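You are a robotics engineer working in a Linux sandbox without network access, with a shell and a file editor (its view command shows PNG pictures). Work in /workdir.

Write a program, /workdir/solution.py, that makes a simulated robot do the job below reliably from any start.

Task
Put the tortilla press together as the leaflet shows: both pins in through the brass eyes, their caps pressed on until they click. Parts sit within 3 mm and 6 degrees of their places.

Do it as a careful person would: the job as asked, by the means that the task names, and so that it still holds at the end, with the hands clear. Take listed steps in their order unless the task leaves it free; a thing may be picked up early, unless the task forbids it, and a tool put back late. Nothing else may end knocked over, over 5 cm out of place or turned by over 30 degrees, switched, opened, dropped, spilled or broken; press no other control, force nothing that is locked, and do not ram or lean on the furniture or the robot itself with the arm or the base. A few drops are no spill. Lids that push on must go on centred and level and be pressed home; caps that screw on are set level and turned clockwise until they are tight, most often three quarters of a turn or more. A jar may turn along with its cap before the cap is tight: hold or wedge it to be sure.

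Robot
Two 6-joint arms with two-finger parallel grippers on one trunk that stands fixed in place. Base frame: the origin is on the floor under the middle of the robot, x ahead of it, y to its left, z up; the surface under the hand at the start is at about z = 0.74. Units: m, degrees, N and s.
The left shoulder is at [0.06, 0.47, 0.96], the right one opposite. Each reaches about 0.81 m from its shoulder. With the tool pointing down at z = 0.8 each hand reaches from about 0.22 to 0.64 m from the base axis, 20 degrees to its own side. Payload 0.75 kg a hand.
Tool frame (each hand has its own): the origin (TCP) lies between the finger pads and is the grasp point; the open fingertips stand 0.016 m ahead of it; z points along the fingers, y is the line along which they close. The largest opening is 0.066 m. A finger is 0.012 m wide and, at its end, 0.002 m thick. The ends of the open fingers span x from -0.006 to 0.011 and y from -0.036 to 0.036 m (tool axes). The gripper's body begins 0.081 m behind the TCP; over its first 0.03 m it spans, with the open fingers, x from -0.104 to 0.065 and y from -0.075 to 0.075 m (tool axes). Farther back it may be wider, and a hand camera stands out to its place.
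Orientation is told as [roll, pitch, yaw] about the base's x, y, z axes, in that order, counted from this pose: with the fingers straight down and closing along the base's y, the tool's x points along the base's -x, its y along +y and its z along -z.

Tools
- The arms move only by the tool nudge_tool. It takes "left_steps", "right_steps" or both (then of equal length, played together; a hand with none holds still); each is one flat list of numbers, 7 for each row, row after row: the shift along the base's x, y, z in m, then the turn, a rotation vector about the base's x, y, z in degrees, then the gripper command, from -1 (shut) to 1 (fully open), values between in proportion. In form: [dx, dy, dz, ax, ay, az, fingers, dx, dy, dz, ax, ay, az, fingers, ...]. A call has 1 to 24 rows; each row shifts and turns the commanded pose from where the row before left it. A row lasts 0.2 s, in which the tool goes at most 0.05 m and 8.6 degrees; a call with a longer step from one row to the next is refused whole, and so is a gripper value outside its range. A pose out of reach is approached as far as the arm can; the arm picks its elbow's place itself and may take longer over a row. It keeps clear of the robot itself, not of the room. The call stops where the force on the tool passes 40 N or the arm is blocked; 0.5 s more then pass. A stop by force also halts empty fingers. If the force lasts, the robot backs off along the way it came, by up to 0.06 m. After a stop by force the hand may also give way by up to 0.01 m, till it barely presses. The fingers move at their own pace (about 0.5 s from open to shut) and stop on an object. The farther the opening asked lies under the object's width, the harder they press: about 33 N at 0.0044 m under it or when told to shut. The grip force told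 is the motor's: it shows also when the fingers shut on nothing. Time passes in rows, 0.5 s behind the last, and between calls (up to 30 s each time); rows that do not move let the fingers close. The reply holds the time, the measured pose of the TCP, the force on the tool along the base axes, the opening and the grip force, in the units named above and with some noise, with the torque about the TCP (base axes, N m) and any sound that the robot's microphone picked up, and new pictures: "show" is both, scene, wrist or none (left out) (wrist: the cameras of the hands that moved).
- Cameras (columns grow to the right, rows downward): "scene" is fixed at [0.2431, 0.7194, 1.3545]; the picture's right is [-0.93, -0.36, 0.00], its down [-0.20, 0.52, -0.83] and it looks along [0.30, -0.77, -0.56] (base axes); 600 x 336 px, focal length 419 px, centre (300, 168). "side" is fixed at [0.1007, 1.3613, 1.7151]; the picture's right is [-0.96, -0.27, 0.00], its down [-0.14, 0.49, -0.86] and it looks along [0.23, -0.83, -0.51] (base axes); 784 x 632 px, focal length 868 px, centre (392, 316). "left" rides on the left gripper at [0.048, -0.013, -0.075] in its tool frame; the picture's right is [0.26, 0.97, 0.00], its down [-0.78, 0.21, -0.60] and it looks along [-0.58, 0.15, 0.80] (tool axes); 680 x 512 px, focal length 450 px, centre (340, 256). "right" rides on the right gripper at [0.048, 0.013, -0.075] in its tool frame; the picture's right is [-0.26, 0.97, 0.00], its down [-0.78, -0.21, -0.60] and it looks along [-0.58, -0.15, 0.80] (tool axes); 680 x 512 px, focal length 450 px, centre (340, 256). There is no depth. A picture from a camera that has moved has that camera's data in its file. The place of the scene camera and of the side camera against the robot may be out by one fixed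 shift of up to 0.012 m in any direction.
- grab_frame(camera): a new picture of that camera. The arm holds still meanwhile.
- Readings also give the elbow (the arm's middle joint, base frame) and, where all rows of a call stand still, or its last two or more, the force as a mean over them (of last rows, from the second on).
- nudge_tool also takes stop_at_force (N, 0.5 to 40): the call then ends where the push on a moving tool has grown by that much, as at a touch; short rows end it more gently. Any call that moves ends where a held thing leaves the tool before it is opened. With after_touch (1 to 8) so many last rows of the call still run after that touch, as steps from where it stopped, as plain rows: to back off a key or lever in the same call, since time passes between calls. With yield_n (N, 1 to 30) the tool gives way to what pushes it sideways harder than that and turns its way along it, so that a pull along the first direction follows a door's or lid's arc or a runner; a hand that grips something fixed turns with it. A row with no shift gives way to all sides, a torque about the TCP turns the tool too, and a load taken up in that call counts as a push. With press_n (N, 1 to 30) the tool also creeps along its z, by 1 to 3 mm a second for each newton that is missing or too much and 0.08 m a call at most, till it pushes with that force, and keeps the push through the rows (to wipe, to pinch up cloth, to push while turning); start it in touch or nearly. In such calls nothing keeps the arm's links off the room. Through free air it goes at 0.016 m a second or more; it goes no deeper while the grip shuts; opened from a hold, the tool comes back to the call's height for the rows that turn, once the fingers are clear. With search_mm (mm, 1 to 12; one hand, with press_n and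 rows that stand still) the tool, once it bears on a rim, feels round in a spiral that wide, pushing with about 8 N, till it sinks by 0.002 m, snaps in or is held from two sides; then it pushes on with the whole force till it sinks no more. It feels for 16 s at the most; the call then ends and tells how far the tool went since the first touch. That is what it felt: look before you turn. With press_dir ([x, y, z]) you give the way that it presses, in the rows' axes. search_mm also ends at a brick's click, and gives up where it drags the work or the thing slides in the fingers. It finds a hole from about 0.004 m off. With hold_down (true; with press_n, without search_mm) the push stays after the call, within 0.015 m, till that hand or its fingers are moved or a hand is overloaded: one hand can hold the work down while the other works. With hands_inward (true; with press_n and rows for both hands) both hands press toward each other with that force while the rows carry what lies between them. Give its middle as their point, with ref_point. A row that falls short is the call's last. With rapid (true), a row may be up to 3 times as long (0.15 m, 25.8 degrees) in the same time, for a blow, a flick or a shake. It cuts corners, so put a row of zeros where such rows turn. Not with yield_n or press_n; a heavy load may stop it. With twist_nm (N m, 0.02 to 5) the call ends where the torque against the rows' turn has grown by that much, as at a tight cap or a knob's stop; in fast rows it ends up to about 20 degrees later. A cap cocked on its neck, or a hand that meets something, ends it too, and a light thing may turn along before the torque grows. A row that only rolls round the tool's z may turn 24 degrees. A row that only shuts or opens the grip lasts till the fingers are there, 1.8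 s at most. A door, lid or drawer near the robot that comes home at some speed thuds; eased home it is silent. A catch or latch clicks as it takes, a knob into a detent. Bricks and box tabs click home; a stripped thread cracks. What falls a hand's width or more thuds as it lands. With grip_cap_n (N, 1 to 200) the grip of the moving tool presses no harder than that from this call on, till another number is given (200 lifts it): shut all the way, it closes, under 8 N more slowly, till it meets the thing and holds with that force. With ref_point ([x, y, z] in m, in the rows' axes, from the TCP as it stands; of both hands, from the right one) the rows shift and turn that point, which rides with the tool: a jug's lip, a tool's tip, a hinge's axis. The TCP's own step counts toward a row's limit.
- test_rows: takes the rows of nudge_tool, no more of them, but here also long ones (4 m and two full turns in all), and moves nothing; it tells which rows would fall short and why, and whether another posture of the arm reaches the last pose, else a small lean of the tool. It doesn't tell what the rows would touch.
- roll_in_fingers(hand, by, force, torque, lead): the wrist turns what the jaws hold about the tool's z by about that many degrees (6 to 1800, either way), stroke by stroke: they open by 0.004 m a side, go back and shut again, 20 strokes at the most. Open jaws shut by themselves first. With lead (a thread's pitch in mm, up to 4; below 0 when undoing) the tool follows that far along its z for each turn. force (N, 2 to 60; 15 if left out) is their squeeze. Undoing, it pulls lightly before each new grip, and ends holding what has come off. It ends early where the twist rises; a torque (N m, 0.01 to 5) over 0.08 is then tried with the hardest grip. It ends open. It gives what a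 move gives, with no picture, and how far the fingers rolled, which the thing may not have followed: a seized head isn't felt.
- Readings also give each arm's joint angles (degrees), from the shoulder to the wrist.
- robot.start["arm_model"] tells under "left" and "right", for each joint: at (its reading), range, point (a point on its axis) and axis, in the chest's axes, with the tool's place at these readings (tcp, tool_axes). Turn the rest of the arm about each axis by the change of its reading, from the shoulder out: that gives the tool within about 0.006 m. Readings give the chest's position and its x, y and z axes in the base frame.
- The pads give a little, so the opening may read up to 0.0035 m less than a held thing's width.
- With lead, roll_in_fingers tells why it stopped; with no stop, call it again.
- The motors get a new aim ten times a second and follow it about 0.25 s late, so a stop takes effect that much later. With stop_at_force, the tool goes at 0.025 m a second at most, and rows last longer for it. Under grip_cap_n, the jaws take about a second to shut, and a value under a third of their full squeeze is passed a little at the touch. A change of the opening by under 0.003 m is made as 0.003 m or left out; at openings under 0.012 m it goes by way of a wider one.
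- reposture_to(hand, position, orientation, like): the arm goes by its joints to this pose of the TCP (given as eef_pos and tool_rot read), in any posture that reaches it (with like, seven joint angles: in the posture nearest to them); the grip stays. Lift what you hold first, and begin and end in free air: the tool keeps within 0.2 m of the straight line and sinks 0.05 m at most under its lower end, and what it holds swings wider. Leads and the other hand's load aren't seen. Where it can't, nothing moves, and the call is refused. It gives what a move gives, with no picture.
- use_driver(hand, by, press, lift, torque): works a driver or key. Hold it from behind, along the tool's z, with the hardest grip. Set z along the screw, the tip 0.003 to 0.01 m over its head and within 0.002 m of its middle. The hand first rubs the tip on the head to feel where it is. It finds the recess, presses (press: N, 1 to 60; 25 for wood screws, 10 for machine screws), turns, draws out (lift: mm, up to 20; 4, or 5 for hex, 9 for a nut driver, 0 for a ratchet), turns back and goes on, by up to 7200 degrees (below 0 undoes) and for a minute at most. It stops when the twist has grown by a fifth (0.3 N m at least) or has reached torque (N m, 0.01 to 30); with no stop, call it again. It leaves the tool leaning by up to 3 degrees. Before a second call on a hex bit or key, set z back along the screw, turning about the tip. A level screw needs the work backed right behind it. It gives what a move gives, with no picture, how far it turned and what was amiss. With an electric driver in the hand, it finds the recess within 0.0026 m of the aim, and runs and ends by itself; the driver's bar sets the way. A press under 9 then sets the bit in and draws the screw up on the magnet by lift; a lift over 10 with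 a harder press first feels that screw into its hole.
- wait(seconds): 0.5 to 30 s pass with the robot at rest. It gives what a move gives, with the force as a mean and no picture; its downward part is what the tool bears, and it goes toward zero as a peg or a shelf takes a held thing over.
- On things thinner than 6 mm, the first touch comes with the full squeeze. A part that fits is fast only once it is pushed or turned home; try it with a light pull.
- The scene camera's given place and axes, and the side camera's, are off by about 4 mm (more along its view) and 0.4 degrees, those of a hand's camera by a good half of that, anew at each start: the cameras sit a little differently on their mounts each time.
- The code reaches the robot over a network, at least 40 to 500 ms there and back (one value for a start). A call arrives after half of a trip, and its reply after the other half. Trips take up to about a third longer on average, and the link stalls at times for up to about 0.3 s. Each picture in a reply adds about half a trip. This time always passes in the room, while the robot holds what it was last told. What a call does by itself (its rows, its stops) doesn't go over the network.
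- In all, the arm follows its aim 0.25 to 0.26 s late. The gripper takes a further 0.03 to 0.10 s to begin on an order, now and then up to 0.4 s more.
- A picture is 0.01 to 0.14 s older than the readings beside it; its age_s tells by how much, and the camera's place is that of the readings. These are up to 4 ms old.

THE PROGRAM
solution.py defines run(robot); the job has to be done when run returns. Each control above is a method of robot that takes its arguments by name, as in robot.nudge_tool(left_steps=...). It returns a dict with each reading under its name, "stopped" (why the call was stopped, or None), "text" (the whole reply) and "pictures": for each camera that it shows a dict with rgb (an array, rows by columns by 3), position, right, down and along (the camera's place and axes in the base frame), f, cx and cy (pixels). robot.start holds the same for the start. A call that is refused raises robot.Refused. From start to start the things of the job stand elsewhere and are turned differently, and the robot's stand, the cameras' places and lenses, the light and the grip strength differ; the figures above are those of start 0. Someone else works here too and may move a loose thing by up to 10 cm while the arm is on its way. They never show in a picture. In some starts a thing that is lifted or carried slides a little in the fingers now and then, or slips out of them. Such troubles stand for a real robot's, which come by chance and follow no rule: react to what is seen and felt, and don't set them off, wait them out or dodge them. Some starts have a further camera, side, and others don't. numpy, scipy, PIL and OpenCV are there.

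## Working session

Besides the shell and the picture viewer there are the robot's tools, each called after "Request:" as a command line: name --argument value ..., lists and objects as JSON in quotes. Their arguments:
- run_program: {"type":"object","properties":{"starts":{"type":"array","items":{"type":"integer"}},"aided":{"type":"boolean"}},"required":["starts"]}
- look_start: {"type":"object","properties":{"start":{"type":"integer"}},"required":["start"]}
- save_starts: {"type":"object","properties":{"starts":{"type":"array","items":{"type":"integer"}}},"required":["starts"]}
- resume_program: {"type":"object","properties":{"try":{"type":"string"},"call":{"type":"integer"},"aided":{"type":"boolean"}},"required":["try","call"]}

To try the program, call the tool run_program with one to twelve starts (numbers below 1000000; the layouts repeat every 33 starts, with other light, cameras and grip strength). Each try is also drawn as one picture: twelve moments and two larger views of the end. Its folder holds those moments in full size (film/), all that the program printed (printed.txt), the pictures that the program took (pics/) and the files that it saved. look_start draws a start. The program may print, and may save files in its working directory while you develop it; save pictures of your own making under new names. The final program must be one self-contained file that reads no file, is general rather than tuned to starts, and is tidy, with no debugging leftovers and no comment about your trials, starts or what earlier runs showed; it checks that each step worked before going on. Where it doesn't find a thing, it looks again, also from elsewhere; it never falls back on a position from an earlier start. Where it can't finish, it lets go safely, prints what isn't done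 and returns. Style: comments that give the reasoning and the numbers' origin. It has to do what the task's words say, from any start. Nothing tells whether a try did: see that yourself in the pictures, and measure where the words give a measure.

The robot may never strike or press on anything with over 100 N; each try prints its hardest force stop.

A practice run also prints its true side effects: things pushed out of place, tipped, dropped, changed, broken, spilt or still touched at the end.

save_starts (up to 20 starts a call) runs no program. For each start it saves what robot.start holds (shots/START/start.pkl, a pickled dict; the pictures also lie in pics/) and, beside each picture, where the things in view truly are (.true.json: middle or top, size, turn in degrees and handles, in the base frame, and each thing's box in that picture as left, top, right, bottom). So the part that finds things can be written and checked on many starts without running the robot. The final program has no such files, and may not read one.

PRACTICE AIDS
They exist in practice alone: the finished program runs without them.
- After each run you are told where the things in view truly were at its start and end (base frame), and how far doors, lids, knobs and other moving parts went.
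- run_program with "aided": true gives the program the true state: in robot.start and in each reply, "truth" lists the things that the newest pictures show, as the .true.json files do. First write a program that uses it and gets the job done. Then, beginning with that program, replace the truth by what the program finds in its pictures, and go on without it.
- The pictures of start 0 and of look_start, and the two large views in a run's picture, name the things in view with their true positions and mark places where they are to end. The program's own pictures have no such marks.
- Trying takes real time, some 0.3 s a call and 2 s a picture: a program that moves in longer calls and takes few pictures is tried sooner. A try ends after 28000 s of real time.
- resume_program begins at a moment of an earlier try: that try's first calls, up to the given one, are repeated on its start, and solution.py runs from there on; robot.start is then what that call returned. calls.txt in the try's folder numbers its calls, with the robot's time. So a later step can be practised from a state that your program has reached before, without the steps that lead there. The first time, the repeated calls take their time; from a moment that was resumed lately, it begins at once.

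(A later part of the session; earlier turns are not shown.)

```bash
cd /workdir && cat src/65_grasp.py
```

```text
class Seat:
    """A part's place in the press, and the straight way into it.

    `poses` are the part's equally good poses in the host's frame. The part comes in against the
    direction `out`; its point `lead` meets the mouth when it has `mouth` mm still to go.
    """

    def __init__(self, name, things, host, poses, out, mouth, lead):
        self.name, self.things, self.host, self.poses = name, things, host, np.reshape(poses, (-1, 4, 4))
        self.out, self.mouth, self.lead = out, mouth, np.array(lead, float)
        self.part = None                # the part that has been seen to sit there

    def nearest(self, T):
        """The one of the poses that is most like T, in the host's frame."""
        return self.poses[np.einsum("ij,nij->n", (inverse(self.host.pose) @ T)[:3, :3], self.poses[:, :3, :3]).argmax()]

    def misfit(self, thing):
        """How far a thing's leading point is from its place, along the host's axes, and how far it is turned."""
        T, wanted = inverse(self.host.pose) @ thing.pose, self.nearest(thing.pose)
        angle = angle_between(T[:3, 0], X) if len(self.poses) > 2 else length(difference(T, wanted)[3:])
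        return apply(T, self.lead) - apply(wanted, self.lead), angle

    def holds(self, thing):
        """The task allows 3 mm and 6 degrees; a little is kept in hand for the picture's error."""
        miss, angle = self.misfit(thing)
        if thing.fits:
            # A picture tells distance only to about 2 per cent.
            camera = max(thing.fits, key=lambda fit: fit.size * fit.quality).picture.camera
            sight = (apply(thing.pose, self.lead) - camera.pose[:3, 3]) @ self.host.pose[:3, :3]
            miss -= sight * np.clip(miss @ sight / (sight @ sight), -0.02, 0.02)
        return thing.placed and length(miss) < 2.6 and angle < 5.5

    def swing(self):
        """How far the fitted bar's middle is off the press's middle line."""
        return abs(apply(inverse(self.host.pose) @ self.part.pose, self.part.middle)[0])

    def depth(self, thing, aside=3.0):
        """How far a thing is in the mouth, if it is in line with it."""
        miss, angle = self.misfit(thing)
        in_line = thing.placed and length(np.cross(miss, self.out)) < aside and angle < 25 and miss @ self.out > -6
        return self.mouth - miss @ self.out if in_line else -np.inf

    def tool_pose(self, thing, wanted, left):
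        """Where the hand is when the part that it holds has `left` mm to go to the pose `wanted`."""
        return self.host.pose @ shift(*self.out * left) @ wanted @ inverse(thing.local)

    @property
    def outward(self):
        return self.host.pose[:3, :3] @ self.out


def seats_of(world):
    """The seats in the leaflet's order."""
    base, rolls = world.base, turn("x", np.arange(0, 360, 7.5))

    def pin_and_cap(name, bore):
        return [Seat(name + " pin", world.pins, base, bore @ shift(CHEEK + 10) @ rolls, X, -TIP - 10, (TIP, 0, 0)),
                Seat(name + " cap", world.caps, base, bore @ shift(-CHEEK - 10.7) @ rolls, -X, 11.3, (10, 0, 0))]

    return [Seat("top plate", [world.plate], base, PLATE_SEAT, Z, 24, (0, 0, 28)),
            *pin_and_cap("hinge", HINGE),
            Seat("wear block", [world.block], world.plate, SOCKET @ turn("z", [0, 180]), Z, 12, (0, 0, -12)),
            Seat("lever", [world.lever], base, FULCRUM @ turn("y", [0, 180]), Z, 26, (0, 0, 0)),
            *pin_and_cap("lever", FULCRUM)]


@functools.lru_cache(maxsize=None)
def grasps(kind):
    """Tool poses in a thing's frame, with the width held and what speaks against fitting the part so held."""
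    rows = []
    for (grip, width, depth), tilt, flip in itertools.product(GRIPS[kind], np.arange(0, 360, 7.5), (0, 180)):
        lean = abs(wrap(2 * tilt)) / 2
        # The corners of the fingertips, 11 mm apart, stay 2 mm short of what the thing lies on.
        beyond = min((depth - 2 - 5.5 * np.sin(lean * RAD)) / max(np.cos(lean * RAD), 0.3), 10)
        G = grip @ turn("y", 180 + tilt) @ turn("z", flip) @ shift(-PINCH[0], 0, beyond - 16)
        if kind in ("pin", "cap"):
            # Leaning back from the fork leaves room for the other hand, and lets the camera sight along the pin.
            ahead = grip[:3, 0] @ G[:3, :3]
            pitch = np.arctan2(ahead[2], -ahead[0]) / RAD
            cost = ((pitch - (38 if kind == "pin" else 46)) / 16) ** 2 if 10 < pitch < 65 else np.inf
        else:
            cost = (lean / 70) ** 2 + length(grip[:3, 3] - GRIPS[kind][0][0][:3, 3]) / 50
            if kind != "block" and G[1, 0] * grip[1, 3] < 0:
                cost += 0.4                 # the hand's camera looks away from the round end
            if width == 40:
                cost += 1.0                 # held by its ends, the block can slip along the watching hand's line of sight
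        rows.append((G, width, cost))
    return tuple(map(np.array, zip(*rows)))


def resting_places(world, thing, rests):
    """Poses in which a thing could be set down: on the board, or on the top plate if it is small."""
    # On the board a thing may overhang, so long as its middle stays well inside the edge.
    surfaces = [(world.board, shift(z=12), (308, 132), 22)]
    if thing.small and world.plate.parent is world.base:
        surfaces += [(world.plate, shift(x, -103, 16), (12, 60), 12) for x in (-50, 50)]
    places = []
    for (under, surface, half, step), rest in itertools.product(surfaces, rests):
        x, y, yaw = grid(*(range(-h, h + 1, step) for h in half), range(0, 360, 30)).T
        T = under.pose @ surface @ shift(x, y) @ turn("z", yaw) @ shift(*-apply(rest, thing.middle)[:2]) @ rest
        others = world.bodies([thing, world.board, under]) + [(under.solids[1:], under.pose)] + world.reserved
        T = T[gap(apply(T, [thing.middle]), others) > 20]
        if thing.kind == "pin":
            ends = apply(shift(z=-14) @ T, [[0, 0, 0], [TIP, 0, 0]])
            T = T[(gap(ends[:, :, None], [under.body]) < -2).all(1)]
        for stride in (15, 2):
            T = T[gap(apply(T, thing.skin[::stride]), others, 14) > 13]
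        places.append(T)
    return np.concatenate(places)


def backed_off(tool, distance):
    """The pose from which the hand comes at a grasp: along its fingers, and a little from above."""
    return pose(tool[..., :3, :3], tool[..., :3, 3] + distance * unit(0.35 * Z - tool[..., :3, 2]))


def opening_for(arm, tool, width, bodies):
    """The widest of a few openings with which the hand can come to a grasp and leave it, or None."""
    q = arm.joints_for(np.array([backed_off(tool, d) for d in (0, 12, 30, 60)]))
    return next((w for w in (width + 24, width + 15, width + 8) if clearance(arm, q, bodies, w, False, 4).min() > 0.3), None)


def easiest(arm, tools, widths, costs, bodies):
    """Of these grasps in the room, the number and the cost of the easiest that the hand has room for."""
    costs = costs + strain(arm.joints_for(tools), 2) + strain(arm.joints_for(backed_off(tools, 60)), 2)
    for i in np.argsort(costs)[:min(150, np.isfinite(costs).sum())]:
        if opening_for(arm, tools[i], widths[i], bodies):
            return i, costs[i]
    return None, np.inf


def spare_place(arm):
    """Where the arm can most easily set down what it holds."""
    thing = arm.held
    places = resting_places(arm.world, thing, RESTS[thing.kind][:3])
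    tools = places @ inverse(thing.local)
    costs = travel(arm.joints, arm.joints_for(tools)) / 500 + 4 * tools[:, 2, 1] ** 2
    best, _ = easiest(arm, tools, np.full(len(tools), round(arm.width)), costs, obstacles(arm, other_arm=False))
    if best is None:
        raise Trouble(f"there is no room for the {thing.kind}")
    return places[best]


class Transfer:
    """The first move of the easiest way to bring a thing to its seat, by way of up to two resting places.

    Gives the arm, the grasp, the width held, the whole way's cost and either the resting `place` or,
    if the thing can go straight to its seat, None there. What lies too far off or too near something
    else is approached with a `skew`, and is tipped square by the fingers as they shut.
    """

    LEANS = np.array([0, -12, 12, -24, 24])
    SKEWS = shift(*PINCH) @ shift(z=-20 * abs(np.sin(LEANS * RAD))) @ turn("x", LEANS) @ shift(*-PINCH)

    def __init__(self, world, thing, seat, base_pose=None):
        self.world, self.thing, self.seat, self.arms = world, thing, seat, world.arms
        arms, self.later = world.arms, base_pose is not None
        self.tools, self.widths, fitting = grasps(thing.kind)
        host = seat.host.pose
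        self.coming = []
        if self.later:
            host = base_pose if seat.host is world.base else base_pose @ PLATE_SEAT
            self.coming = [(world.base.solids, base_pose), (world.plate.solids, base_pose @ PLATE_SEAT)]
        self.out = host[:3, :3] @ seat.out
        rests = [RESTS[thing.kind][i] for i in {"pin": [1], "block": [1, 2]}.get(thing.kind, [0])]
        self.poses = [np.array([thing.pose] * len(self.SKEWS)), host @ seat.poses, resting_places(world, thing, rests)]
        self.tables = [np.hstack([self.costs(arm, poses, stage) for arm in arms]) for stage, poses in enumerate(self.poses)]
        self.tables[0] += abs(self.LEANS[:, None]) / 4
        self.tables[1] += np.tile(fitting, len(arms))
        # Testing for room is slow, so only the best way's steps are tested, until one way passes.
        has_room = functools.lru_cache(maxsize=None)(self.has_room)
        for _ in range(400):
            self.cost, steps = self.best_way()
            blocked = next((step for step in steps if not has_room(*step)), None)
            if blocked is None:
                break
            self.tables[blocked[0]][blocked[1:]] = np.inf
        if blocked or not steps:
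            raise Trouble(f"no hand can bring the {thing.kind} to its place")
        hand, grasp = divmod(steps[0][2], len(self.tools))
        self.arm, self.grasp, self.width = arms[hand], self.tools[grasp], self.widths[grasp]
        self.place = self.poses[2][steps[2][1]] if len(steps) > 2 else None
        self.skew = self.SKEWS[steps[0][1]]
        self.steps = steps

    def costs(self, arm, poses, stage):
        """The strain of each grasp at each pose; stage 0 is where the thing lies, 1 its seat, 2 a resting place."""
        up = poses[:, 2, :3]
        # What lies loose is taken with the fingers closing level, or they would roll it over.
        usable = (up @ self.tools[:, :3, 2].T < -0.45) & (abs(up @ self.tools[:, :3, 1].T) < (0.85 if stage == 1 else 0.25))
        tools = poses[np.nonzero(usable)[0]] @ self.tools[np.nonzero(usable)[1]]
        if stage == 0:
            tools = tools @ self.SKEWS[np.nonzero(usable)[0]]
        before = shift(*self.out * (self.seat.mouth + 15)) @ tools if stage == 1 else backed_off(tools, 60)
        table = np.full(usable.shape, np.inf, np.float32)
        table[usable] = strain(arm.joints_for(np.array([tools, before])), 5 if stage else 1).sum(0) + tools[:, 2, 1] ** 2
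        return table

    def best_way(self):
        """The least cost, and its steps as (stage, pose, hand and grasp): the two ends, then the resting places."""
        starts, seats, rests = self.tables
        start, end = starts.min(0), seats.min(0)

        def way(cost, first, last, *stops):
            return cost, [(0, starts[:, first].argmin(), first), (1, seats[:, last].argmin(), last), *((2, *stop) for stop in stops)]

        def cheapest(extra):
            columns = np.r_[np.nonzero(np.isfinite(extra))[0], 0]
            sums = rests[:, columns] + extra[columns]
            return sums.min(1) + 2, columns[sums.argmin(1)]        # setting a thing down counts as 2

        ways = [way(np.inf if self.later else (start + end).min(), *[(start + end).argmin()] * 2)]
        if ways[0][0] > 2 and len(rests):
            (there, first), (onward, last) = cheapest(start), cheapest(end)
            a = (there + onward).argmin()
            ways.append(way(there[a] + onward[a] - 2, first[a], last[a], (a, first[a]), (a, last[a])))
            if min(ways[0][0], ways[1][0]) > 6:
                into, out_of = rests + there[:, None], rests + onward[:, None]
                middle = (into.min(0) + out_of.min(0)).argmin()
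                a, b = into[:, middle].argmin(), out_of[:, middle].argmin()
                ways.append(way(into[a, middle] + out_of[b, middle], first[a], last[b],
                                (a, first[a]), (a, middle), (b, middle), (b, last[b])))
        cost, steps = min(ways, key=lambda found: found[0])
        return cost, steps if np.isfinite(cost) else []

    def has_room(self, stage, row, column):
        hand, grasp = divmod(column, len(self.tools))
        arm, T, width = self.arms[hand], self.poses[stage][row], self.widths[grasp]
        bodies = obstacles(arm, [self.thing], other_arm=False) + [(self.thing.solids, T)]
        tool = T @ self.tools[grasp] @ self.SKEWS[0 if stage else row]
        if stage == 2 and clearance(arm, arm.joints_for(tool), self.coming, width + 15, False) < 6:
            return False
        if stage == 1 and self.later:
            return True
        if stage == 1:
            q = arm.joints_for(shift(*np.outer(self.out, np.linspace(0, self.seat.mouth + 15, 4))) @ tool)
            if clearance(arm, q, bodies[:-1], width, False, 4).min() < 0.3:
                return False
        return opening_for(arm, tool, width, bodies) is not None


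def slid(start, goal, shares, early=0.0):
    """Poses of the base on its way over the board; with `early` above 0 it turns before it shifts."""
    shares = np.asarray(shares, float)
    bow = early * shares * (1 - shares)
    x, y = (start[:2, 3] + np.multiply.outer(shares - bow, goal[:2, 3] - start[:2, 3])).T
    return shift(x, y, start[2, 3]) @ turn("z", (shares + bow) * wrap(yaw_of(goal) - yaw_of(start))) @ pose(start[:3, :3])


def awkwardness(T):
    """What speaks against working on the base at this pose.

    The shoulders are 940 mm apart, so both hands get at the farther fork with ease only if it is
    about midway between them and at most 520 mm ahead, with its bore running across.
    """
    x, y, _ = max((T @ HINGE)[:3, 3], (T @ FULCRUM)[:3, 3], key=lambda point: point[0])
    return (max(x - 520, 0) / 35) ** 2 + (y / 35) ** 2 + ((abs(yaw_of(T)) - 90) / 12) ** 2


def working_place(world):
    """Where to slide the base: the pose, how early to turn it, and the loose things that are in the way."""
    start, options = world.base.pose, []
    loose = [thing for thing in world.things if thing.known and thing.loose and thing is not world.base]
    # The base's middle stays 65 mm inside the board's edge, so that it cannot tip.
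    nearest = world.board.pose[0, 3] - 100
    for x, y, yaw, early in itertools.product((420, 440, 460), (-40, -20, 0, 20, 40), (-90, 90), (0, -1, 1)):
        goal = shift(max(x, nearest), y, start[2, 3]) @ turn("z", yaw)
        swept = inverse(slid(start, goal, np.linspace(0.1, 1, 10), early))

        def room(thing, frames):
            return (abs(apply(frames @ thing.pose, thing.skin)[..., :2]) - (90, 125)).max(-1).min()

        # Beside the finished press, a finger needs 17 mm to get down to what lies there.
        in_way = [thing for thing in loose
                  if room(thing, swept) < min(14, room(thing, inverse(start)) - 1) or room(thing, swept[-1]) < 23]
        # With the eyes to the left, both pins and both caps have to change hands.
        cost = awkwardness(goal) + 0.6 * len(in_way) + (wrap(yaw - yaw_of(start)) / 75) ** 2 + 3 * (yaw > 0) + 0.1 * abs(early)
        options.append((cost, goal, early, in_way))
    return min(options, key=lambda option: option[0])[1:]


def drag_grip(world, goal, early):
    """The arm, grasp and width by which to slide the base, and its poses as far as that arm can take it."""
    way = slid(world.base.pose, goal, np.linspace(0, 1, 13), early)
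    tools, widths, _ = grasps("base")
    options = []
    for arm, (G, width) in itertools.product(world.arms, zip(tools, widths)):
        if G[2, 2] < -0.6:
            strains = np.maximum.accumulate(strain(arm.joints_for(way @ G), 4))
            for last in (4, 8, 12):
                # The base follows the fork that has farther to go more willingly.
                moved = length((way[last] @ G - way[0] @ G)[:3, 3])
                options.append((strains[last] - last / 6 - moved / 40, arm, G, width, way[:last + 1]))
    for cost, arm, G, width, poses in sorted(options, key=lambda option: option[0]):
        bodies = obstacles(arm, [world.base], other_arm=False)
        if np.isfinite(cost + strain(arm.joints_for(backed_off(poses[[0, -1]] @ G, 60))).sum()) \
                and all(opening_for(arm, T @ G, width, bodies + [(world.base.solids, T)]) for T in poses[::4]):
            return arm, G, width, poses
    raise Trouble("no hand can get at the base")
```

```bash
cd /workdir && cat src/80_job.py
```

```text
# ------------------------------------------------------------------------ looking and handling

EMPTY = 5.0                             # fingers closer than this hold nothing


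class Worker(Rig):
    """Finds things, picks them up and sets them down."""

    def __init__(self, robot):
        super().__init__(robot)
        self.fixed = [Camera(self.world, name, None, camera_pose(data), spread_of(8, 0.4))
                      for name, data in robot.start["pictures"].items() if name in ("scene", "side")]
        self.earlier = Camera(self.world, "earlier", None, shift(), np.zeros(6))

    def picture(self, camera):
        return Picture(camera, self.robot.grab_frame(camera=camera.name)["pictures"][camera.name])

    def keep(self, picture):
        """Ties a hand's picture to where it was taken, so that it stays of use when the hand moves on."""
        self.earlier.restart(picture.camera, shift(), np.zeros(6))
        self.earlier.attach(None)
        self.earlier.grey, picture.camera = picture.camera.grey, self.earlier

    def look(self, arms, *things):
        pictures = [self.picture(arm.camera) for arm in arms]
        self.world.observe(pictures, [self.world.base, self.world.plate, *things], things)
        return pictures

    def park(self, *arms):
        for arm in arms:
            if travel(arm.joints, PARKED) > 60:
                self.go(arm, [PARKED])

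    def watch(self, arms, points, distances, facing=Z, subject=None):
        """Takes the one of the arms that gets the better view to where it sees the points."""
        views = {arm: viewpoints(arm, points, distances, facing, subject) for arm in arms}
        arm = min(arms, key=lambda arm: views[arm][1])
        arm.opening = OPEN
        self.go(arm, views[arm][0])
        return arm

    def take_stock(self, pictures):
        """Checks on everything that the pictures should show, and looks in them for what is missing."""
        world = self.world
        for picture in pictures:
            picture.camera.balance(picture)
        things = [thing for thing in world.things if not thing.small or pictures[0].camera not in self.fixed]
        world.observe(pictures, things, [thing for thing in things if thing.loose])
        for thing in things:
            if thing.loose and thing.missed:
                world.lose(thing)
        for thing in things:
            # A pin's head looks just like a cap, so the pins have to be known first.
            needed = [] if thing in world.things[:3] else world.pins if thing.kind == "cap" else [world.board]
            if not thing.known and all(other.known for other in needed):
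                world.find(thing, pictures)

    def survey(self):
        """Looks over the work from afar, which also calibrates both arms, and then piece by piece if need be."""
        world = self.world
        self.park(*self.arms)
        self.take_stock([self.picture(camera) for camera in self.fixed])
        wide = [(side * x, 20, (125, 170), (380, 520)) for side in (1, -1) for x in (50, 215)]
        close = [(side * x, y, (80, 90), (230, 330)) for side in (1, -1) for x in (70, 210, 350) for y in (-110, 110)]
        for number, (x, y, half, distances) in enumerate(wide + close):
            if number >= len(wide) and not world.missing():
                return
            arm = self.arms[x > 0]
            middle = world.board.pose if world.board.known else shift(480, 0, TABLE) @ turn("z", -90)
            self.park(arm.other)
            self.watch([arm], apply(middle @ shift(x, y), grid(*np.outer(half, np.linspace(-1, 1, 5)), [20])), distances)
            picture = self.picture(arm.camera)
            arm.see_fingers(picture)
            self.take_stock([picture])

    def view(self, thing, facing):
        """Takes a close picture of a thing with whichever hand is better placed for it."""
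        points = apply(thing.pose, thing.skin[::len(thing.skin) // 15])
        near = 130 + 0.6 * np.ptp(thing.skin, axis=0).max()
        arm = self.watch([arm for arm in self.arms if not arm.held], points, (near, near + 90), facing, thing)
        return self.picture(arm.camera)

    def inspect(self, thing):
        """Looks at a thing from close by. A loose one is found afresh, as its two ends can now be told apart."""
        world, middle = self.world, apply(thing.pose, thing.middle)
        across = 0.8 * (thing.kind in LOOKALIKES) * unit(thing.pose[:3, 0] * (1, 1, 0))
        pictures, facing = [], [Z + across, Z - across]
        for second in (False, True):
            pictures.append(self.view(thing, facing))
            world.observe(pictures[-1:], world.things[:3] + [thing] * bool(thing.parent), [thing])
            # From one side alone, the block's ways of lying look alike, and a fallen thing's height is unsure.
            telling = second or not (thing.fallen or thing is world.block)
            if thing.seen or (telling and world.find(thing, pictures, middle) and (second or not thing.ambiguous)):
                return
            sides = apply(turn("z", range(0, 360, 30)), (1.3, 0, 1))
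            other = angle_between(sides, pictures[0].camera.pose[:3, 3] - middle) > 50
            facing = sides[other & (abs(sides @ across) >= length(across))]
            if not second:
                self.keep(pictures[0])
        world.lose(thing)
        raise Trouble(f"the {thing.kind} is not where it was")

    def seize(self, arm, thing, grasp, width, tolerance=1.2):
        """Shuts the hand on a thing, aiming by the hand's own camera on the way."""
        opening = opening_for(arm, thing.pose @ grasp, width, obstacles(arm, other_arm=False)) or width + 8
        arm.opening = min(opening, OPEN)
        self.go(arm, [arm.joints_for(backed_off(thing.pose @ grasp, 60))])
        for distance in (24, 0):
            self.look([arm], thing)
            if not thing.seen or length(difference(thing.pose @ grasp, arm.tool.pose)[3:]) > 25:
                raise Trouble(f"the {thing.kind} has moved")
            self.settle(arm, backed_off(thing.pose @ grasp, distance), tolerance)
        self.grip(arm, 0)
        # The pads give, so the opening reads up to 3.5 mm under the width; on a slant it reads more.
        if not width - 5 < arm.width < width + 6:
            raise Trouble(f"the {thing.kind} is not in the fingers")

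    def pick(self, move):
        arm, thing = move.arm, move.thing
        self.park(arm.other)
        self.seize(arm, thing, move.grasp @ move.skew, move.width)
        self.hold(arm, thing, move.grasp)
        self.slide(arm, [shift(z=50) @ arm.tool.pose, shift(z=20) @ backed_off(arm.tool.pose, 35)])
        self.check_hold(arm)

    def hold(self, arm, thing, grasp):
        """From now on the thing goes with the hand, whose pads have centred and squared it."""
        arm.held = thing
        thing.attach(arm.tool)
        thing.local = aligned(thing.local, grasp[:3, 1], Y, apply(grasp, PINCH))
        thing.loosen((1, 3, 1, 3, 2, 3), grasp @ shift(*PINCH))
        A = adjoint(inverse(grasp @ shift(*PINCH)))
        information = A.T @ np.diag(np.array([99, 0.5, 99, 1.5, 99, 1.5]) ** -2.0) @ A
        self.world.measure(thing, arm.tool, information, information @ twist_of(inverse(grasp @ thing.local)))

    def sees_load(self, arm, *watchers):
        """Looks how the held thing lies in the fingers now."""
        thing = arm.held
        if arm.width < EMPTY:
            raise Trouble(f"the {thing.kind} has slipped out of the fingers")
        thing.jolt(0.12)
        pictures = self.look([arm, *watchers], thing)
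        if not thing.seen:
            self.world.find_in_hand(thing, pictures[0])
        return thing.seen

    def check_hold(self, arm, *watchers):
        if not self.sees_load(arm, *watchers):
            raise Trouble(f"the {arm.held.kind} has slipped in the fingers")

    def let_go(self, arm, host=None):
        thing = arm.held
        self.relax(arm)
        if thing:
            thing.attach(host)
            thing.loosen(spread_of(1, 1.5), shift(*thing.middle))
            thing.fallen = False
        arm.held = None
        width = round(arm.width)
        self.grip(arm, opening_for(arm, arm.tool.pose, width, obstacles(arm, [thing], other_arm=False)) or width + 12)
        tool = arm.tool.pose
        self.slide(arm, [backed_off(tool, 60), shift(z=45) @ tool, backed_off(tool, 20), tool])

    def put_down(self, arm, place):
        thing = arm.held
        self.go(arm, [arm.joints_for(shift(z=40) @ place @ inverse(thing.local))])
        height = 6 if self.sees_load(arm) else 40
        above = shift(z=height) @ place @ inverse(thing.local)
        self.settle(arm, above, 2)
        self.creep(arm, above, -Z, height + 8, 1)
        self.let_go(arm)

    def fetch(self, thing, seat):
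        """Gets a thing into a hand that can bring it to its seat, by way of resting places if need be."""
        for _ in range(4):
            self.inspect(thing)
            move = Transfer(self.world, thing, seat)
            self.pick(move)
            if move.place is None:
                return move.arm
            self.put_down(move.arm, move.place)
        raise Trouble(f"the {thing.kind} cannot be got into the right grip")

    def free_grasp(self, thing, T):
        """The free hand that can most easily grip a thing at pose T, with the grasp and the width held."""
        tools, widths, fitting = grasps(thing.kind)
        costs = fitting + (T @ tools)[:, 2, 1] ** 2
        options = [(*easiest(arm, T @ tools, widths, costs, obstacles(arm, other_arm=False)), arm)
                   for arm in self.arms if not arm.held]
        best, _, arm = min(options, key=lambda option: option[1])
        if best is None:
            raise Trouble(f"no hand can get at the {thing.kind}")
        return arm, tools[best], widths[best]

    def retake(self, thing):
        """Takes hold of a pin or cap that is already on its way into its seat."""
        arm, grasp, width = self.free_grasp(thing, thing.pose)
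        self.seize(arm, thing, grasp, width)
        self.hold(arm, thing, grasp)
        return arm
```

```bash
cd /workdir && cat src/85_job.py; cat dev/trace.py dev/x_1.py dev/tr dev/why dev/mo
```

```text
# ----------------------------------------------------------------------------------- the job

ATTEMPTS = 8                            # for each part
ENTERED = 3.5                           # a part this far in its seat is past the chamfers


class Job(Worker):
    def __init__(self, robot):
        super().__init__(robot)
        self.seats = seats_of(self.world)

    def position_base(self):
        """Slides the base to where both hands can work on it, having first cleared its way."""
        world, base = self.world, self.world.base
        goal, early, in_way = working_place(world)
        if awkwardness(base.pose) < awkwardness(goal) + (3 if self.seats[0].part else 1.5):
            return
        world.reserved = [(base.solids[:1], T) for T in slid(base.pose, goal, np.linspace(0, 1, 7), early)]
        for thing in reversed(in_way):
            self.inspect(thing)
            move = Transfer(world, thing, next(seat for seat in self.seats if thing in seat.things), goal)
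            self.pick(move)
            self.put_down(move.arm, move.place)
        world.reserved = []
        for _ in range(5):
            arm, grasp, width, poses = drag_grip(world, goal, early)
            self.park(arm.other)
            self.seize(arm, base, grasp, width)
            self.drag(arm, poses)
            self.let_go(arm)
            self.inspect(base)
            if awkwardness(base.pose) < awkwardness(goal) + 0.8:
                break

    def drag(self, arm, poses):
        base = self.world.base
        grasp, rest = inverse(base.pose) @ arm.tool.pose, arm.force
        for T in [*poses[1:], poses[-1], poses[-1]]:
            self.slide(arm, T @ grasp, 5, 0.8 * (rest - arm.force) * (1, 1, 0))
        base.restart(None, slid(base.pose, arm.tool.pose @ inverse(grasp), 1.0), (3, 3, 0.5, 0.5, 0.5, 3))

    def present(self, arm, seat, poses, aside=np.zeros(3)):
        """Brings the held part to just before its seat, and returns the one of the poses that it chose for it."""
        thing = arm.held
        tools = seat.host.pose @ poses @ inverse(thing.local)
        offsets = np.outer((0, seat.mouth / 2, seat.mouth + 20), seat.out) + np.outer((0, 0, 1), aside)
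        q = arm.joints_for(shift(*seat.host.pose[:3, :3] @ offsets.T)[:, None] @ tools)
        costs = strain(q).sum(0) + tools[:, 2, 1] ** 2
        bodies = obstacles(arm, other_arm=False)
        for i in np.argsort(costs)[:np.isfinite(costs).sum()]:
            if clearance(arm, q[:, i], bodies, load=False).min() > -1.5:
                self.go(arm, [q[-1, i]])
                return poses[i]
        raise Trouble(f"the {thing.kind} lies badly in the fingers")

    def aim(self, arm, seat, wanted, watchers):
        """Lines the held part up 3 mm before the mouth, and returns the tool's pose for that."""
        thing = arm.held
        for _ in range(4):
            self.check_hold(arm, *watchers)
            if not (seat.host.seen or self.world.base.seen):
                raise Trouble("the press has moved")
            before = seat.tool_pose(thing, wanted, seat.mouth + 3)
            lead = apply(thing.local, seat.lead)
            miss = apply(before, lead) - apply(arm.tool.pose, lead)
            if length(difference(before, arm.tool.pose)[3:]) > 12:
                self.present(arm, seat, wanted[None])       # it has swung in the fingers, so the hand needs a new way
            self.settle(arm, before, 0.5, lead, seat.outward)
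            if length(miss) < 2.5:
                break
        return before

    def enter(self, arm, seat, wanted, watchers, offsets):
        """Tries the held part in the mouth; where it does not go in, tries again a little aside."""
        thing = arm.held
        for offset in offsets:
            before = self.aim(arm, seat, shift(*offset) @ wanted, watchers)
            self.creep(arm, before, -seat.outward, 10, 2.4)
            self.check_hold(arm, *watchers)
            if seat.depth(thing) > ENTERED:
                return
            self.slide(arm, before, 3, NO_PUSH)
        raise Trouble(f"the {thing.kind} does not go in")

    def confirm(self, seat, thing, arms):
        """Counts a part as fitted once a picture shows it in its seat, with the hands off."""
        self.look(arms, thing)
        if not (thing.seen and seat.holds(thing)):
            self.inspect(thing)
        if not seat.holds(thing):
            raise Trouble(f"the {seat.name} is not home")
        seat.part = thing

    def oversee(self, arm, points, lean):
        """Has the free hand watch these points from its own side, if it can get a view of them."""
        try:
            return [self.watch([arm.other], points, (140, 280), Z - lean * arm.other.side * Y, arm.held)]
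        except Trouble:
            return []

    def fit_bar(self, seat, thing):
        arm = self.fetch(thing, seat)
        bore = apply(seat.poses[0], seat.lead)
        wall = np.sign(bore[1]) * Y
        # The plate clears the other fork by only 3 mm, so it is first brought down a little way off.
        wanted = self.present(arm, seat, seat.poses, 14 * wall * (thing is self.world.plate))
        watchers = self.oversee(arm, apply(seat.host.pose, bore + grid((-31, -13, 13, 31), (-10, 10), (14, 30))), 0.2)
        self.enter(arm, seat, wanted, watchers, np.outer((0, 0, 0.7, -0.7, 1.4, -1.4), X) - 1.2 * wall)
        self.creep(arm, arm.tool.pose, -Z, 30, 2.4)
        self.check_hold(arm, *watchers)
        # With its round end against the fork's back wall, its bore is in line with the eye.
        self.creep(arm, arm.tool.pose, seat.host.pose[:3, :3] @ wall, 5, 1)
        self.let_go(arm, seat.host)
        self.confirm(seat, thing, [arm, *watchers])

    def fit_block(self, seat, thing):
        arm = self.fetch(thing, seat)
        wanted = self.present(arm, seat, seat.poses)
        watchers = self.oversee(arm, apply(seat.host.pose @ wanted, grid((-6, 6), (-6, 6), (2, 8))), 2)
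        self.enter(arm, seat, wanted, watchers, spiral(Z, 0.3, 8))
        self.creep(arm, arm.tool.pose, -Z, 14, 5)
        self.let_go(arm, seat.host)
        self.confirm(seat, thing, [arm, *watchers])

    def fit_pin(self, seat, thing):
        if seat.depth(thing) > ENTERED:
            arm = self.retake(thing)
        else:
            arm = self.fetch(thing, seat)
            self.enter(arm, seat, self.present(arm, seat, seat.poses), [], spiral(X, 1.0, 6))
        # The press slides away under about 4 N, so only pictures tell whether the pin really goes in.
        before, left = np.inf, seat.mouth - seat.depth(thing, 10)
        while 1.5 < left < before - 1:
            self.creep(arm, seat.tool_pose(thing, seat.nearest(thing.pose), left), -seat.outward, min(left + 1, 24), 2.4, 4)
            self.check_hold(arm)
            before, left = left, seat.mouth - seat.depth(thing, 10)
        if left > 12:
            self.previous(seat).part = None
            raise Trouble("the pin sticks, so the part that it is to hold has to be set again")
        self.let_go(arm, seat.host)
        self.confirm(seat, thing, [arm])

    def fit_cap(self, seat, thing):
        entered = seat.depth(thing) > ENTERED
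        arm = self.retake(thing) if entered else self.fetch(thing, seat)
        # The pin slides freely and the press is light, so the other hand holds the pin's head against the push.
        brace = self.retake(self.previous(seat).part)
        self.creep(brace, brace.tool.pose, seat.outward, 3, 0)
        if not entered:
            self.enter(arm, seat, self.present(arm, seat, seat.poses), [], spiral(X, 0.8, 6))
        if not self.squeeze(arm, brace, -seat.outward):
            raise Trouble("the cap has not clicked")
        seat.part = thing
        self.let_go(arm, seat.host)
        self.let_go(brace, seat.host)

    def previous(self, seat):
        return self.seats[self.seats.index(seat) - 1]

    def fill(self, seat):
        free = [thing for thing in seat.things if thing.placed and all(thing is not s.part for s in self.seats)]
        if not free:
            raise Trouble(f"the {seat.name} is not to be seen")
        thing = min(free, key=lambda thing: length(seat.misfit(thing)[0]))
        if thing.parent:
            self.inspect(thing)
        {"pin": self.fit_pin, "cap": self.fit_cap, "block": self.fit_block}.get(thing.kind, self.fit_bar)(seat, thing)

    def review(self):
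        """Looks at the finished press from both sides, and closely at any part that neither view bears out."""
        base, doubtful = self.world.base, self.seats
        parts = [seat.part for seat in self.seats if seat.part]
        for side in (1, -1):
            self.park(*self.arms)
            self.world.observe([self.view(base, Z + side * base.pose[:3, 0])], [base, *parts], parts)
            doubtful = [seat for seat in doubtful if seat.part and not (seat.part.seen and seat.holds(seat.part))]
        for seat in doubtful:
            thing, seat.part = seat.part, None
            self.confirm(seat, thing, [])

    def straighten(self, seat):
        """Centres a bar that has swung aside on its pin, by shutting the fingers over the press's middle line."""
        thing = seat.part
        wanted = seat.host.pose @ seat.nearest(thing.pose)
        self.park(*self.arms)
        arm, grasp, width = self.free_grasp(thing, wanted)
        self.seize(arm, thing, inverse(thing.pose) @ wanted @ grasp, width, 0.5)
        thing.local = seat.nearest(thing.pose)
        thing.loosen((1, 0.3, 0.3, 0.2, 0.5, 1.5))
        self.let_go(arm)

    def free_hand(self, arm):
        """After trouble: leaves a part in its seat if it is home, and otherwise sets it down."""
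        thing = arm.held
        seat = next((seat for seat in self.seats if thing in seat.things and seat.depth(thing, 12) > -10), None)
        if seat and (thing is seat.part or arm.width < EMPTY and seat.depth(thing) > ENTERED):
            self.let_go(arm, seat.host)
        elif thing and arm.width >= EMPTY:
            if seat:
                self.creep(arm, arm.tool.pose, seat.outward, seat.depth(thing, 12) + 15, 4, 5)
            self.put_down(arm, spare_place(arm))
        elif arm.opening == 0:
            if thing:
                self.world.lose(thing)
            arm.held = None
            self.let_go(arm)

    def free_hands(self):
        # A hand that steadies a fitted pin lets go last.
        for arm in sorted(self.arms, key=lambda arm: any(arm.held is seat.part for seat in self.seats)):
            self.free_hand(arm)

    def assemble(self):
        """Carries on from the last part that is fitted."""
        self.free_hands()
        self.survey()
        if not (self.world.base.known and self.world.board.known):
            raise Trouble("the base and its board are not to be seen")
        for seat in reversed(list(itertools.takewhile(lambda seat: not seat.part, reversed(self.seats)))):
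            self.position_base()
            self.fill(seat)
        for _ in range(4):
            self.review()
            swung = [seat for seat in self.seats if seat.part and not seat.part.small and seat.swing() > 1.7]
            if not swung:
                return
            self.straighten(swung[0])
        print(f"The {swung[0].name} may sit a little aside.")

    def finish(self):
        """Ends with both hands open and clear, whatever has happened."""
        for step in (self.free_hands, *(functools.partial(self.park, arm) for arm in self.arms)):
            try:
                step()
            except (Trouble, self.robot.Refused) as trouble:
                print(f"Could not clear the hands: {trouble}.")
        missing = [seat.name for seat in self.seats if not seat.part]
        print("Not done: " + ", ".join(missing) + "." if missing else "The press is assembled.")


def run(robot):
    job, troubles = Job(robot), collections.Counter()
    while ATTEMPTS not in troubles.values():
        try:
            job.assemble()
            break
        except (Trouble, robot.Refused) as trouble:
            print(f"Trouble: {trouble}.")
            troubles[sum(seat.part is None for seat in job.seats)] += 1
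    job.finish()


import pickle,time,traceback,os
np.set_printoptions(suppress=True,linewidth=200,precision=1)
_LOG=open('trace.txt','w');_S={'n':0,'depth':0,'pic':0}
def log(*a): print('%4d'%_S['n'],' '*_S['depth'],*a,file=_LOG,flush=True)
def _name(x):
    if isinstance(x,(Arm,Seat)): return x.name
    if isinstance(x,Thing): return x.kind
    if isinstance(x,np.ndarray) and x.shape==(4,4): return str(x[:3,3].round())
    if isinstance(x,(int,float)): return '%.1f'%x
    return ''
def _wrap(cls,name,after=None,quiet=False):
    f=getattr(cls,name,None)
    if f is None: return
    def g(self,*a,**k):
        if not quiet: log(name,*filter(None,map(_name,a)))
        _S['depth']+=1
        try: r=f(self,*a,**k)
        except Trouble as e:
            if not hasattr(e,'told'): e.told=1;log('TROUBLE',e)
            raise
        finally: _S['depth']-=1
        if after: after(self,r,*a,**k)
        return r
    setattr(cls,name,g)
def _draw(world,pic):
    im=(255*(np.clip(pic.rgb[:,:,::-1],0,255)/255.)**.7).astype(np.uint8).copy()
    for th in world.things:
        for f in th.fits:
            if f.picture is pic:
                o=Outline(pic,f.solids,f.pose,f.others)
                for p in pic.project(apply(f.pose,o.points)): cv2.circle(im,tuple((p*8).round().astype(int)),7,(0,255,0) if f.quality>FAIR_FIT else (255,0,255),-1,cv2.LINE_AA,3)
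    cv2.imwrite('o%03d.jpg'%pic.n,im,[cv2.IMWRITE_JPEG_QUALITY,92])
def _fits(w): return ' '.join(t.kind[:3]+':'+','.join('%s%d/%d'%(f.picture.camera.name[0],100*f.quality,f.size) for f in t.fits) for t in w.things if t.fits)
def _observed(w,r,pics,*a,**k):
    job=_S['job'];m=''
    for t in w.things:
        for s in job.seats:
            if t.fits and t in s.things and s.host.known and length(s.misfit(t)[0]*(1-.7*abs(s.out)))<40: m+=' | %s %s %.1f'%(s.name,*s.misfit(t))
    for a in job.arms:
        if a.held and hasattr(a,'_g'): m+=' slip '+str(twist_of(shift(*-PINCH)@a.held.local@a._g@shift(*PINCH)))
    log(' seen',[p.n for p in pics],_fits(w),m)
    for p in pics: _draw(w,p)
def _found(w,r,t,pics,*a,**k):
    log(' find',t.kind,r,apply(t.pose,t.middle),'%.0f'%yaw_of(t.pose),t.pose[2,:3],[(int(100*f.quality),int(f.size)) for f in t.fits])
    for p in pics: _draw(w,p)
def _pic(job,p,*a):
    p.n=_S['n'];p.name=p.camera.name;w=job.world;old=[t.fits for t in w.things]
    for t in w.things: t.fits=[]
    pickle.dump(dict(cov=w.covariance.astype(np.float64),members=[{k:(('M',w.members.index(v)) if any(v is m for m in w.members) else v) for k,v in vars(m).items() if k not in('world','solids','skin','fits')} for m in w.members],
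      arms=[{k:(('M',w.members.index(v)) if any(v is m for m in w.members) else v) for k,v in vars(a).items() if k!='world'} for a in w.arms]),open('w%03d.pkl'%p.n,'wb'))
    for t,f in zip(w.things,old): t.fits=f
def _slid(job,r,ways,pace=40,pushes=None):
    if pace<=10:
        for arm,way in ways.items():
            goal=arm.linkage.links(way[-1])[2]@arm.tool.local
            log('  .',arm.name[0],arm.tool.pose[:3,3],'err',difference(arm.tool.pose,goal),'F',arm.force,'w%.1f'%arm.width,'' if not pushes else 'push %.1f'%length(pushes[arm]))
class _Robot:
    def __init__(s,r): s.r=r;s.start=r.start;s.Refused=r.Refused
    def __getattr__(s,k):
        def f(**kw):
            _S['n']+=1
            try: o=getattr(s.r,k)(**kw)
            except s.r.Refused as e: log('REFUSED',k,e);raise
            extra=[l for l in o['text'].split('\n') if not l.startswith(('left','right','chest','time'))]
            if extra and k!='grab_frame': log('TEXT',k,extra)
            _S['last']=o;return o
        return f
for _n in [n for n in [*vars(Job),*vars(Worker)] if not n.startswith('_') and n not in('picture','look','check_hold','hold','park','take_stock','view','aim','sees_load','previous','free_hands','position_base','free_grasp')]+['creep','recommand','squeeze']: _wrap(Job,_n)
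_wrap(Job,'grip',lambda j,r,a,*x:log(' width %.1f'%a.width,'F',a.force,'grip',_S['last'].get(a.name+'_grip_force')),True)
_wrap(Job,'hold',lambda j,r,a,t,g:setattr(a,'_g',g),True)
_wrap(Job,'picture',_pic,True);_wrap(Job,'follow',_slid,True);_wrap(World,'observe',_observed,True);_wrap(World,'find',_found,True)
_wrap(Job,'__init__',lambda j,*a:_S.update(job=j),True)
_wrap(Transfer,'__init__',lambda t,*a,**k:log(' plan %.1f'%t.cost,t.arm.name,'z',(t.thing.pose@t.grasp)[:3,2],'x',(t.thing.pose@t.grasp)[:3,0],'place',None if t.place is None else (apply(t.place,t.thing.middle),int(yaw_of(t.place)))),True)
_run=run
ATTEMPTS=4
def run(robot):
    try: _run(_Robot(robot))
    except Exception: log('CRASH',traceback.format_exc().replace('\n',' / ')[-900:]);print('CRASH')
    log('cpu',time.process_time())
#!/bin/bash
# tr run from to [all]
f=$(ls -d /workdir/runs/$1)/trace.txt
sed 's/  */ /g; s/\[ /[/g; s/ \]/]/g; s/\. /  /g; s/  */ /g' $f | awk -v a=${2:-0} -v b=${3:-99999} '$1+0>=a && $1+0<=b && $1 ~ /^[0-9]+$/' | if [ -z "$4" ]; then grep -v ' err \[' | grep -v -E ' (watch|width|fetch|seize) '; else cat; fi | cut -c1-${W:-170}
#!/bin/bash
# why run [before] [max troubles]
W=400 /workdir/dev/tr $1 0 9999 | sed 's/| top plate [^|]*//; s/| hinge [^|]*//g' | grep -m ${3:-9} -B ${2:-3} -E "TROUBLE|CRASH" | cut -c1-${W:-170}
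#!/usr/bin/env python3
# mo run cols scale n n n   -> tmp/m1.png (overlay pictures)
import sys,cv2;sys.path.insert(0,'/workdir')
from mont import mont
run=sys.argv[1].replace('_start','_').replace('_','_start');ns=sys.argv[4:]
mont([cv2.imread(f'/workdir/runs/{run}/o{int(n):03d}.jpg') for n in ns],'/workdir/tmp/m1.png',int(sys.argv[2]),float(sys.argv[3]),ns)
```

```bash
cd /workdir && ls runs | grep 016; for s in 0 1 3 5 7 8 9 10 12 14 21 28; do echo "== $s: $(wc -l < runs/016_start$s/calls.txt) calls"; cat runs/016_start$s/printed.txt | cut -c1-200; done
```

```text
016_start0
016_start1
016_start10
016_start12
016_start14
016_start21
016_start28
016_start3
016_start5
016_start7
016_start8
016_start9
== 0: 394 calls
Trouble: stopped in row 9 (left hand): the held thing left the tool; the commanded pose is now the measured one.
Trouble: stopped in row 13 (right hand): the held thing left the tool; the commanded pose is now the measured one.
Trouble: no hand can bring the lever to its place.
Trouble: no hand can bring the lever to its place.
Trouble: no hand can bring the lever to its place.
Not done: lever, lever pin, lever cap.
== 1: 90 calls
Trouble: the left arm cannot go straight on.
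Trouble: the left arm cannot go straight on.
Trouble: the left arm cannot go straight on.
Trouble: the left arm cannot go straight on.
Could not clear the hands: the left arm cannot go straight on.
Could not clear the hands: stopped in row 22 (left hand): the held thing left the tool; the commanded pose is now the measured one.
Not done: top plate, hinge pin, hinge cap, wear block, lever, lever pin, lever cap.
== 3: 577 calls
Trouble: the plate lies badly in the fingers.
The press is assembled.
== 5: 533 calls
Trouble: stopped in row 9 (left hand): the held thing left the tool; the commanded pose is now the measured one.
Trouble: the plate has moved.
The press is assembled.
== 7: 469 calls
The press is assembled.
== 8: 306 calls
Trouble: the press has moved.
Trouble: the press has moved.
Trouble: the press has moved.
Trouble: the press has moved.
Not done: hinge pin, hinge cap, wear block, lever, lever pin, lever cap.
== 9: 542 calls
The press is assembled.
== 10: 603 calls
The press is assembled.
== 12: 495 calls
The press is assembled.
== 14: 683 calls
Trouble: stopped in row 9 (right hand): the held thing left the tool; the commanded pose is now the measured one.
Trouble: no hand can bring the lever to its place.
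Trouble: no hand can get at the plate.
The press is assembled.
== 21: 576 calls
The press is assembled.
== 28: 462 calls
Trouble: the plate has moved.
The press is assembled.
```

```bash
cd /workdir && W=200 dev/why 016_start0 6 3
```

```text
 43 plan 0.2 left z [0 -0.4 -0.9] x [0 0.9 -0.4] place None
 43 pick
 47 seen [47] bas:l88/102 pla:l77/279 
 49 seen [49] bas:l85/102 pla:l80/290 
 54 TEXT nudge_tool ['stopped in row 9 (left hand): the held thing left the tool; the commanded pose is now the measured one']
 54 recommand left
 55 TROUBLE stopped in row 9 (left hand): the held thing left the tool; the commanded pose is now the measured one
--
 327 seen [327] bas:r83/59 pla:r63/13 lev:r84/179 
 330 seen [330] bas:r39/20 lev:r91/209 
 335 seen [335] bas:r83/48 lev:r76/190 slip [1 -0.2 25.1 -0.5 -4 -0.2]
 335 present right lever
 336 TEXT nudge_tool ['heard: thud', 'stopped in row 13 (right hand): the held thing left the tool; the commanded pose is now the measured one']
 336 recommand right
 337 TROUBLE stopped in row 13 (right hand): the held thing left the tool; the commanded pose is now the measured one
--
 353 fit_bar lever lever
 353 inspect lever
 355 seen [355] bas:r61/130 pla:r1/128 boa:r80/94 
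 355 keep
 357 seen [357] bas:l19/143 pla:l5/193 boa:l56/40 
 357 find lever True [444 -138.9 764.4] 78 [-1 0 -0.] [(72, 215), (39, 146)]
 357 TROUBLE no hand can bring the lever to its place
```

```bash
cd /workdir && W=200 dev/tr 016_start0 43 56 all; echo; W=200 dev/tr 016_start0 322 338 all
```

```text
 43 seen [43] pla:l68/356 boa:l78/70 
 43 plan 0.2 left z [0 -0.4 -0.9] x [0 0.9 -0.4] place None
 43 pick
 44 seize left plate [0 -98 37.]
 47 seen [47] bas:l88/102 pla:l77/279 
 48 l [552.6 241.2 813.5] err [0.6 -0.9 1 -0.1 0.1 -0.] F [-0.9 0.6 0.4] w47.9 
 49 seen [49] bas:l85/102 pla:l80/290 
 50 l [552.9 234.6 790.8] err [1 -0.7 1.5 0.2 -0 0.3] F [-2.2 1.1 0.7] w47.9 
 51 l [552.5 234.1 789.9] err [0.6 -1.3 0.6 -0.1 -0.2 0.1] F [0.5 0.1 0.8] w47.9 
 52 l [552.3 234.6 789.5] err [0.4 -0.8 0.2 -0 -0.1 0.] F [0.4 -0.1 0.9] w47.9 
 53 width 23.4 F [0.4 -0.4 4.7] grip 32.5
 54 TEXT nudge_tool ['stopped in row 9 (left hand): the held thing left the tool; the commanded pose is now the measured one']
 54 recommand left
 55 TROUBLE stopped in row 9 (left hand): the held thing left the tool; the commanded pose is now the measured one
 55 assemble
 55 free_hand left
 55 let_go left

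 323 seen [323] bas:r79/61 pla:r89/72 boa:r82/136 | top plate [0.5 0.5 -0.3] 0.4
 323 find lever True [472.1 -217.4 765.] -88 [0 0 1.] [(86, 135)]
 323 plan 0.1 right z [0.3 0 -1.] x [1 0 0.3] place None
 323 pick
 324 seize right lever [0 112 5.]
 327 seen [327] bas:r83/59 pla:r63/13 lev:r84/179 | top plate [0.5 0.5 -0.2] 0.4
 328 r [461.9 -218.5 789.4] err [-0 -1.1 -3.7 -0.4 0.5 0.1] F [-1.6 -1.2 0.9] w47.9 
 329 r [461.8 -216.9 794.1] err [0.1 0.6 1 -0 -0.4 0.1] F [2.4 1.6 -1.1] w47.9 
 330 seen [330] bas:r39/20 lev:r91/209 
 331 r [465.1 -218.3 769.5] err [-1.6 -0.8 -0.3 -0.1 -0.2 0.4] F [-2.2 -1.8 0.7] w47.9 
 332 r [466.1 -217.5 768.7] err [-0.5 0 -1 -0.1 0.2 -0.1] F [-2.1 -1.6 0.3] w47.9 
 333 width 23.1 F [-1.5 -0.6 1.] grip 33.4
 334 r [465.9 -218.4 816.2] err [-1.2 -1.1 -2.7 -0.3 0.3 -0.1] F [-0.4 -0.4 -2.4] w23.1 
 335 seen [335] bas:r83/48 lev:r76/190 slip [1 -0.2 25.1 -0.5 -4 -0.2]
 335 present right lever
 336 TEXT nudge_tool ['heard: thud', 'stopped in row 13 (right hand): the held thing left the tool; the commanded pose is now the measured one']
 336 recommand right
 337 TROUBLE stopped in row 13 (right hand): the held thing left the tool; the commanded pose is now the measured one
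 337 assemble
 337 free_hand right
 337 let_go right
```

```bash
cd /workdir && for s in 0 1 3 5 7 8 9 10 12 14 21 28; do echo "== $s"; grep -E "slip \[|left the tool" runs/016_start$s/trace.txt | sed 's/  */ /g' | python3 -c "
import sys,re
last=None
for l in sys.stdin:
    if 'left the tool' in l:
        if 'TEXT' in l: print(l.strip()[:70])
        continue
    m=re.findall(r'slip \[([^\]]*)\]',l)[0]
    v=[float(x) for x in m.split()]
    if last is None or max(abs(a-b) for a,b in zip(v,last))>6:
        if max(map(abs,v))>6: print(l.split()[0],re.findall(r'(\w\w\w):[lr]',l)[-1],v)
    last=v
"; grep -o "grip [0-9.]*$" runs/016_start$s/trace.txt | head -1; done
```

```text
== 0
54 TEXT nudge_tool ['stopped in row 9 (left hand): the held thing left
104 pla [0.3, 0.0, -1.2, 0.9, -13.4, -0.6]
335 lev [1.0, -0.2, 25.1, -0.5, -4.0, -0.2]
336 TEXT nudge_tool ['heard: thud', 'stopped in row 13 (right hand): t
grip 33.2
== 1
60 pla [1.1, 0.2, 6.7, 0.7, 3.2, -0.6]
69 pla [-1.1, 0.1, 6.6, 0.7, 10.6, -0.0]
88 TEXT nudge_tool ['heard: thud', 'stopped in row 22 (left hand): the
grip 27.9
== 3
105 pla [2.6, -0.0, 4.5, 0.9, -14.8, -0.1]
155 pla [2.1, -0.1, 3.3, 0.5, -9.8, -0.5]
grip 33.4
== 5
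104 TEXT nudge_tool ['stopped in row 9 (left hand): the held thing lef
162 pla [1.9, 0.1, -0.2, 0.6, -13.1, -0.1]
grip 23.1
== 7
66 pla [-0.3, 0.2, 3.9, 0.3, 13.8, 0.0]
grip 33.6
== 8
76 pla [1.2, -0.0, -2.3, 0.2, -8.3, 0.4]
grip 32.9
== 9
123 pla [0.9, -0.0, -2.3, 0.8, -7.9, -0.4]
grip 31.8
== 10
117 pla [0.4, 0.1, -1.4, 0.6, -11.4, -0.4]
grip 22.6
== 12
grip 25.8
== 14
30 TEXT nudge_tool ['stopped in row 9 (right hand): the held thing lef
130 pla [-1.3, 0.1, 3.5, 0.5, -9.2, 0.1]
grip 32.9
== 21
124 pla [1.2, -0.1, -2.0, 0.7, -9.4, -0.2]
grip 33.4
== 28
57 pla [0.6, 0.1, -1.9, 0.7, -12.0, 0.0]
grip 30.1
```

```bash
cd /workdir && dev/mo 016_0 3 0.75 330 335 355 357 && sed -n 328,340p runs/016_start0/calls.txt | cut -c1-160; W=200 dev/tr 016_start0 337 358
```

```text
328 687.3 s nudge_tool
329 688.9 s nudge_tool
330 689.2 s grab_frame
331 692.0 s nudge_tool
332 693.7 s nudge_tool
333 695.7 s nudge_tool
334 698.4 s nudge_tool
335 698.7 s grab_frame
336 703.0 s nudge_tool
337 704.0 s reposture_to
338 706.0 s nudge_tool
339 708.1 s nudge_tool
340 710.9 s nudge_tool
 337 TROUBLE stopped in row 13 (right hand): the held thing left the tool; the commanded pose is now the measured one
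 337 assemble
 337 free_hand right
 337 let_go right
 340 free_hand left
 340 survey
 344 seen [343, 344] bas:s42/33,s69/88 pla:s67/10,s69/23 boa:s87/96,s78/118 lea:s48/157,s74/181 | top plate [0.5 0.5 -0.2] 0.4
 344 find lever False [447.2 -45.2 975.1] -90 [-0.1 0.1 1.] []
 344 watch
 346 seen [346] bas:r55/135 pla:r34/53 boa:r79/172 lea:r83/69 pin:r77/66 pin:r48/37 | top plate [0.5 0.5 -0.2] 0.4 | hinge pin [0.1 1.4 0.] 1.6
 346 find lever True [457.9 -133.7 742.7] 86 [0.4 0 0.9] [(83, 119)]
 346 watch
 348 seen [348] bas:r68/78 pla:r70/21 boa:r80/150 lev:r48/113 lea:r59/82 pin:r64/58 | top plate [0.5 0.5 -0.2] 0.4
 349 watch
 351 seen [351] bas:l71/205 pla:l90/154 boa:l77/126 lev:l61/60 lea:l65/28 blo:l51/30 pin:l69/31 cap:l84/37 | top plate [0.6 0.4 -0.1] 0.4 | wear block [-0 -0 -0.1] 0.8 | hinge pin [0.4 1 0.7] 1.4 | hi
 351 watch
 353 seen [353] bas:l67/117 pla:l83/24 boa:l76/138 lea:l59/21 cap:l83/38 | top plate [0.6 0.4 -0.1] 0.4 | hinge cap [-0.4 -0.7 1.3] 0.2
 353 fill lever
 353 fit_bar lever lever
 353 inspect lever
 355 seen [355] bas:r61/130 pla:r1/128 boa:r80/94 | top plate [0.6 0.4 -0.1] 0.4
 355 keep
 357 seen [357] bas:l19/143 pla:l5/193 boa:l56/40 | top plate [0.6 0.4 -0.1] 0.4
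 357 find lever True [444 -138.9 764.4] 78 [-1 0 -0.] [(72, 215), (39, 146)]
 357 TROUBLE no hand can bring the lever to its place
 357 assemble
 357 free_hand left
 357 free_hand right
 357 survey
```

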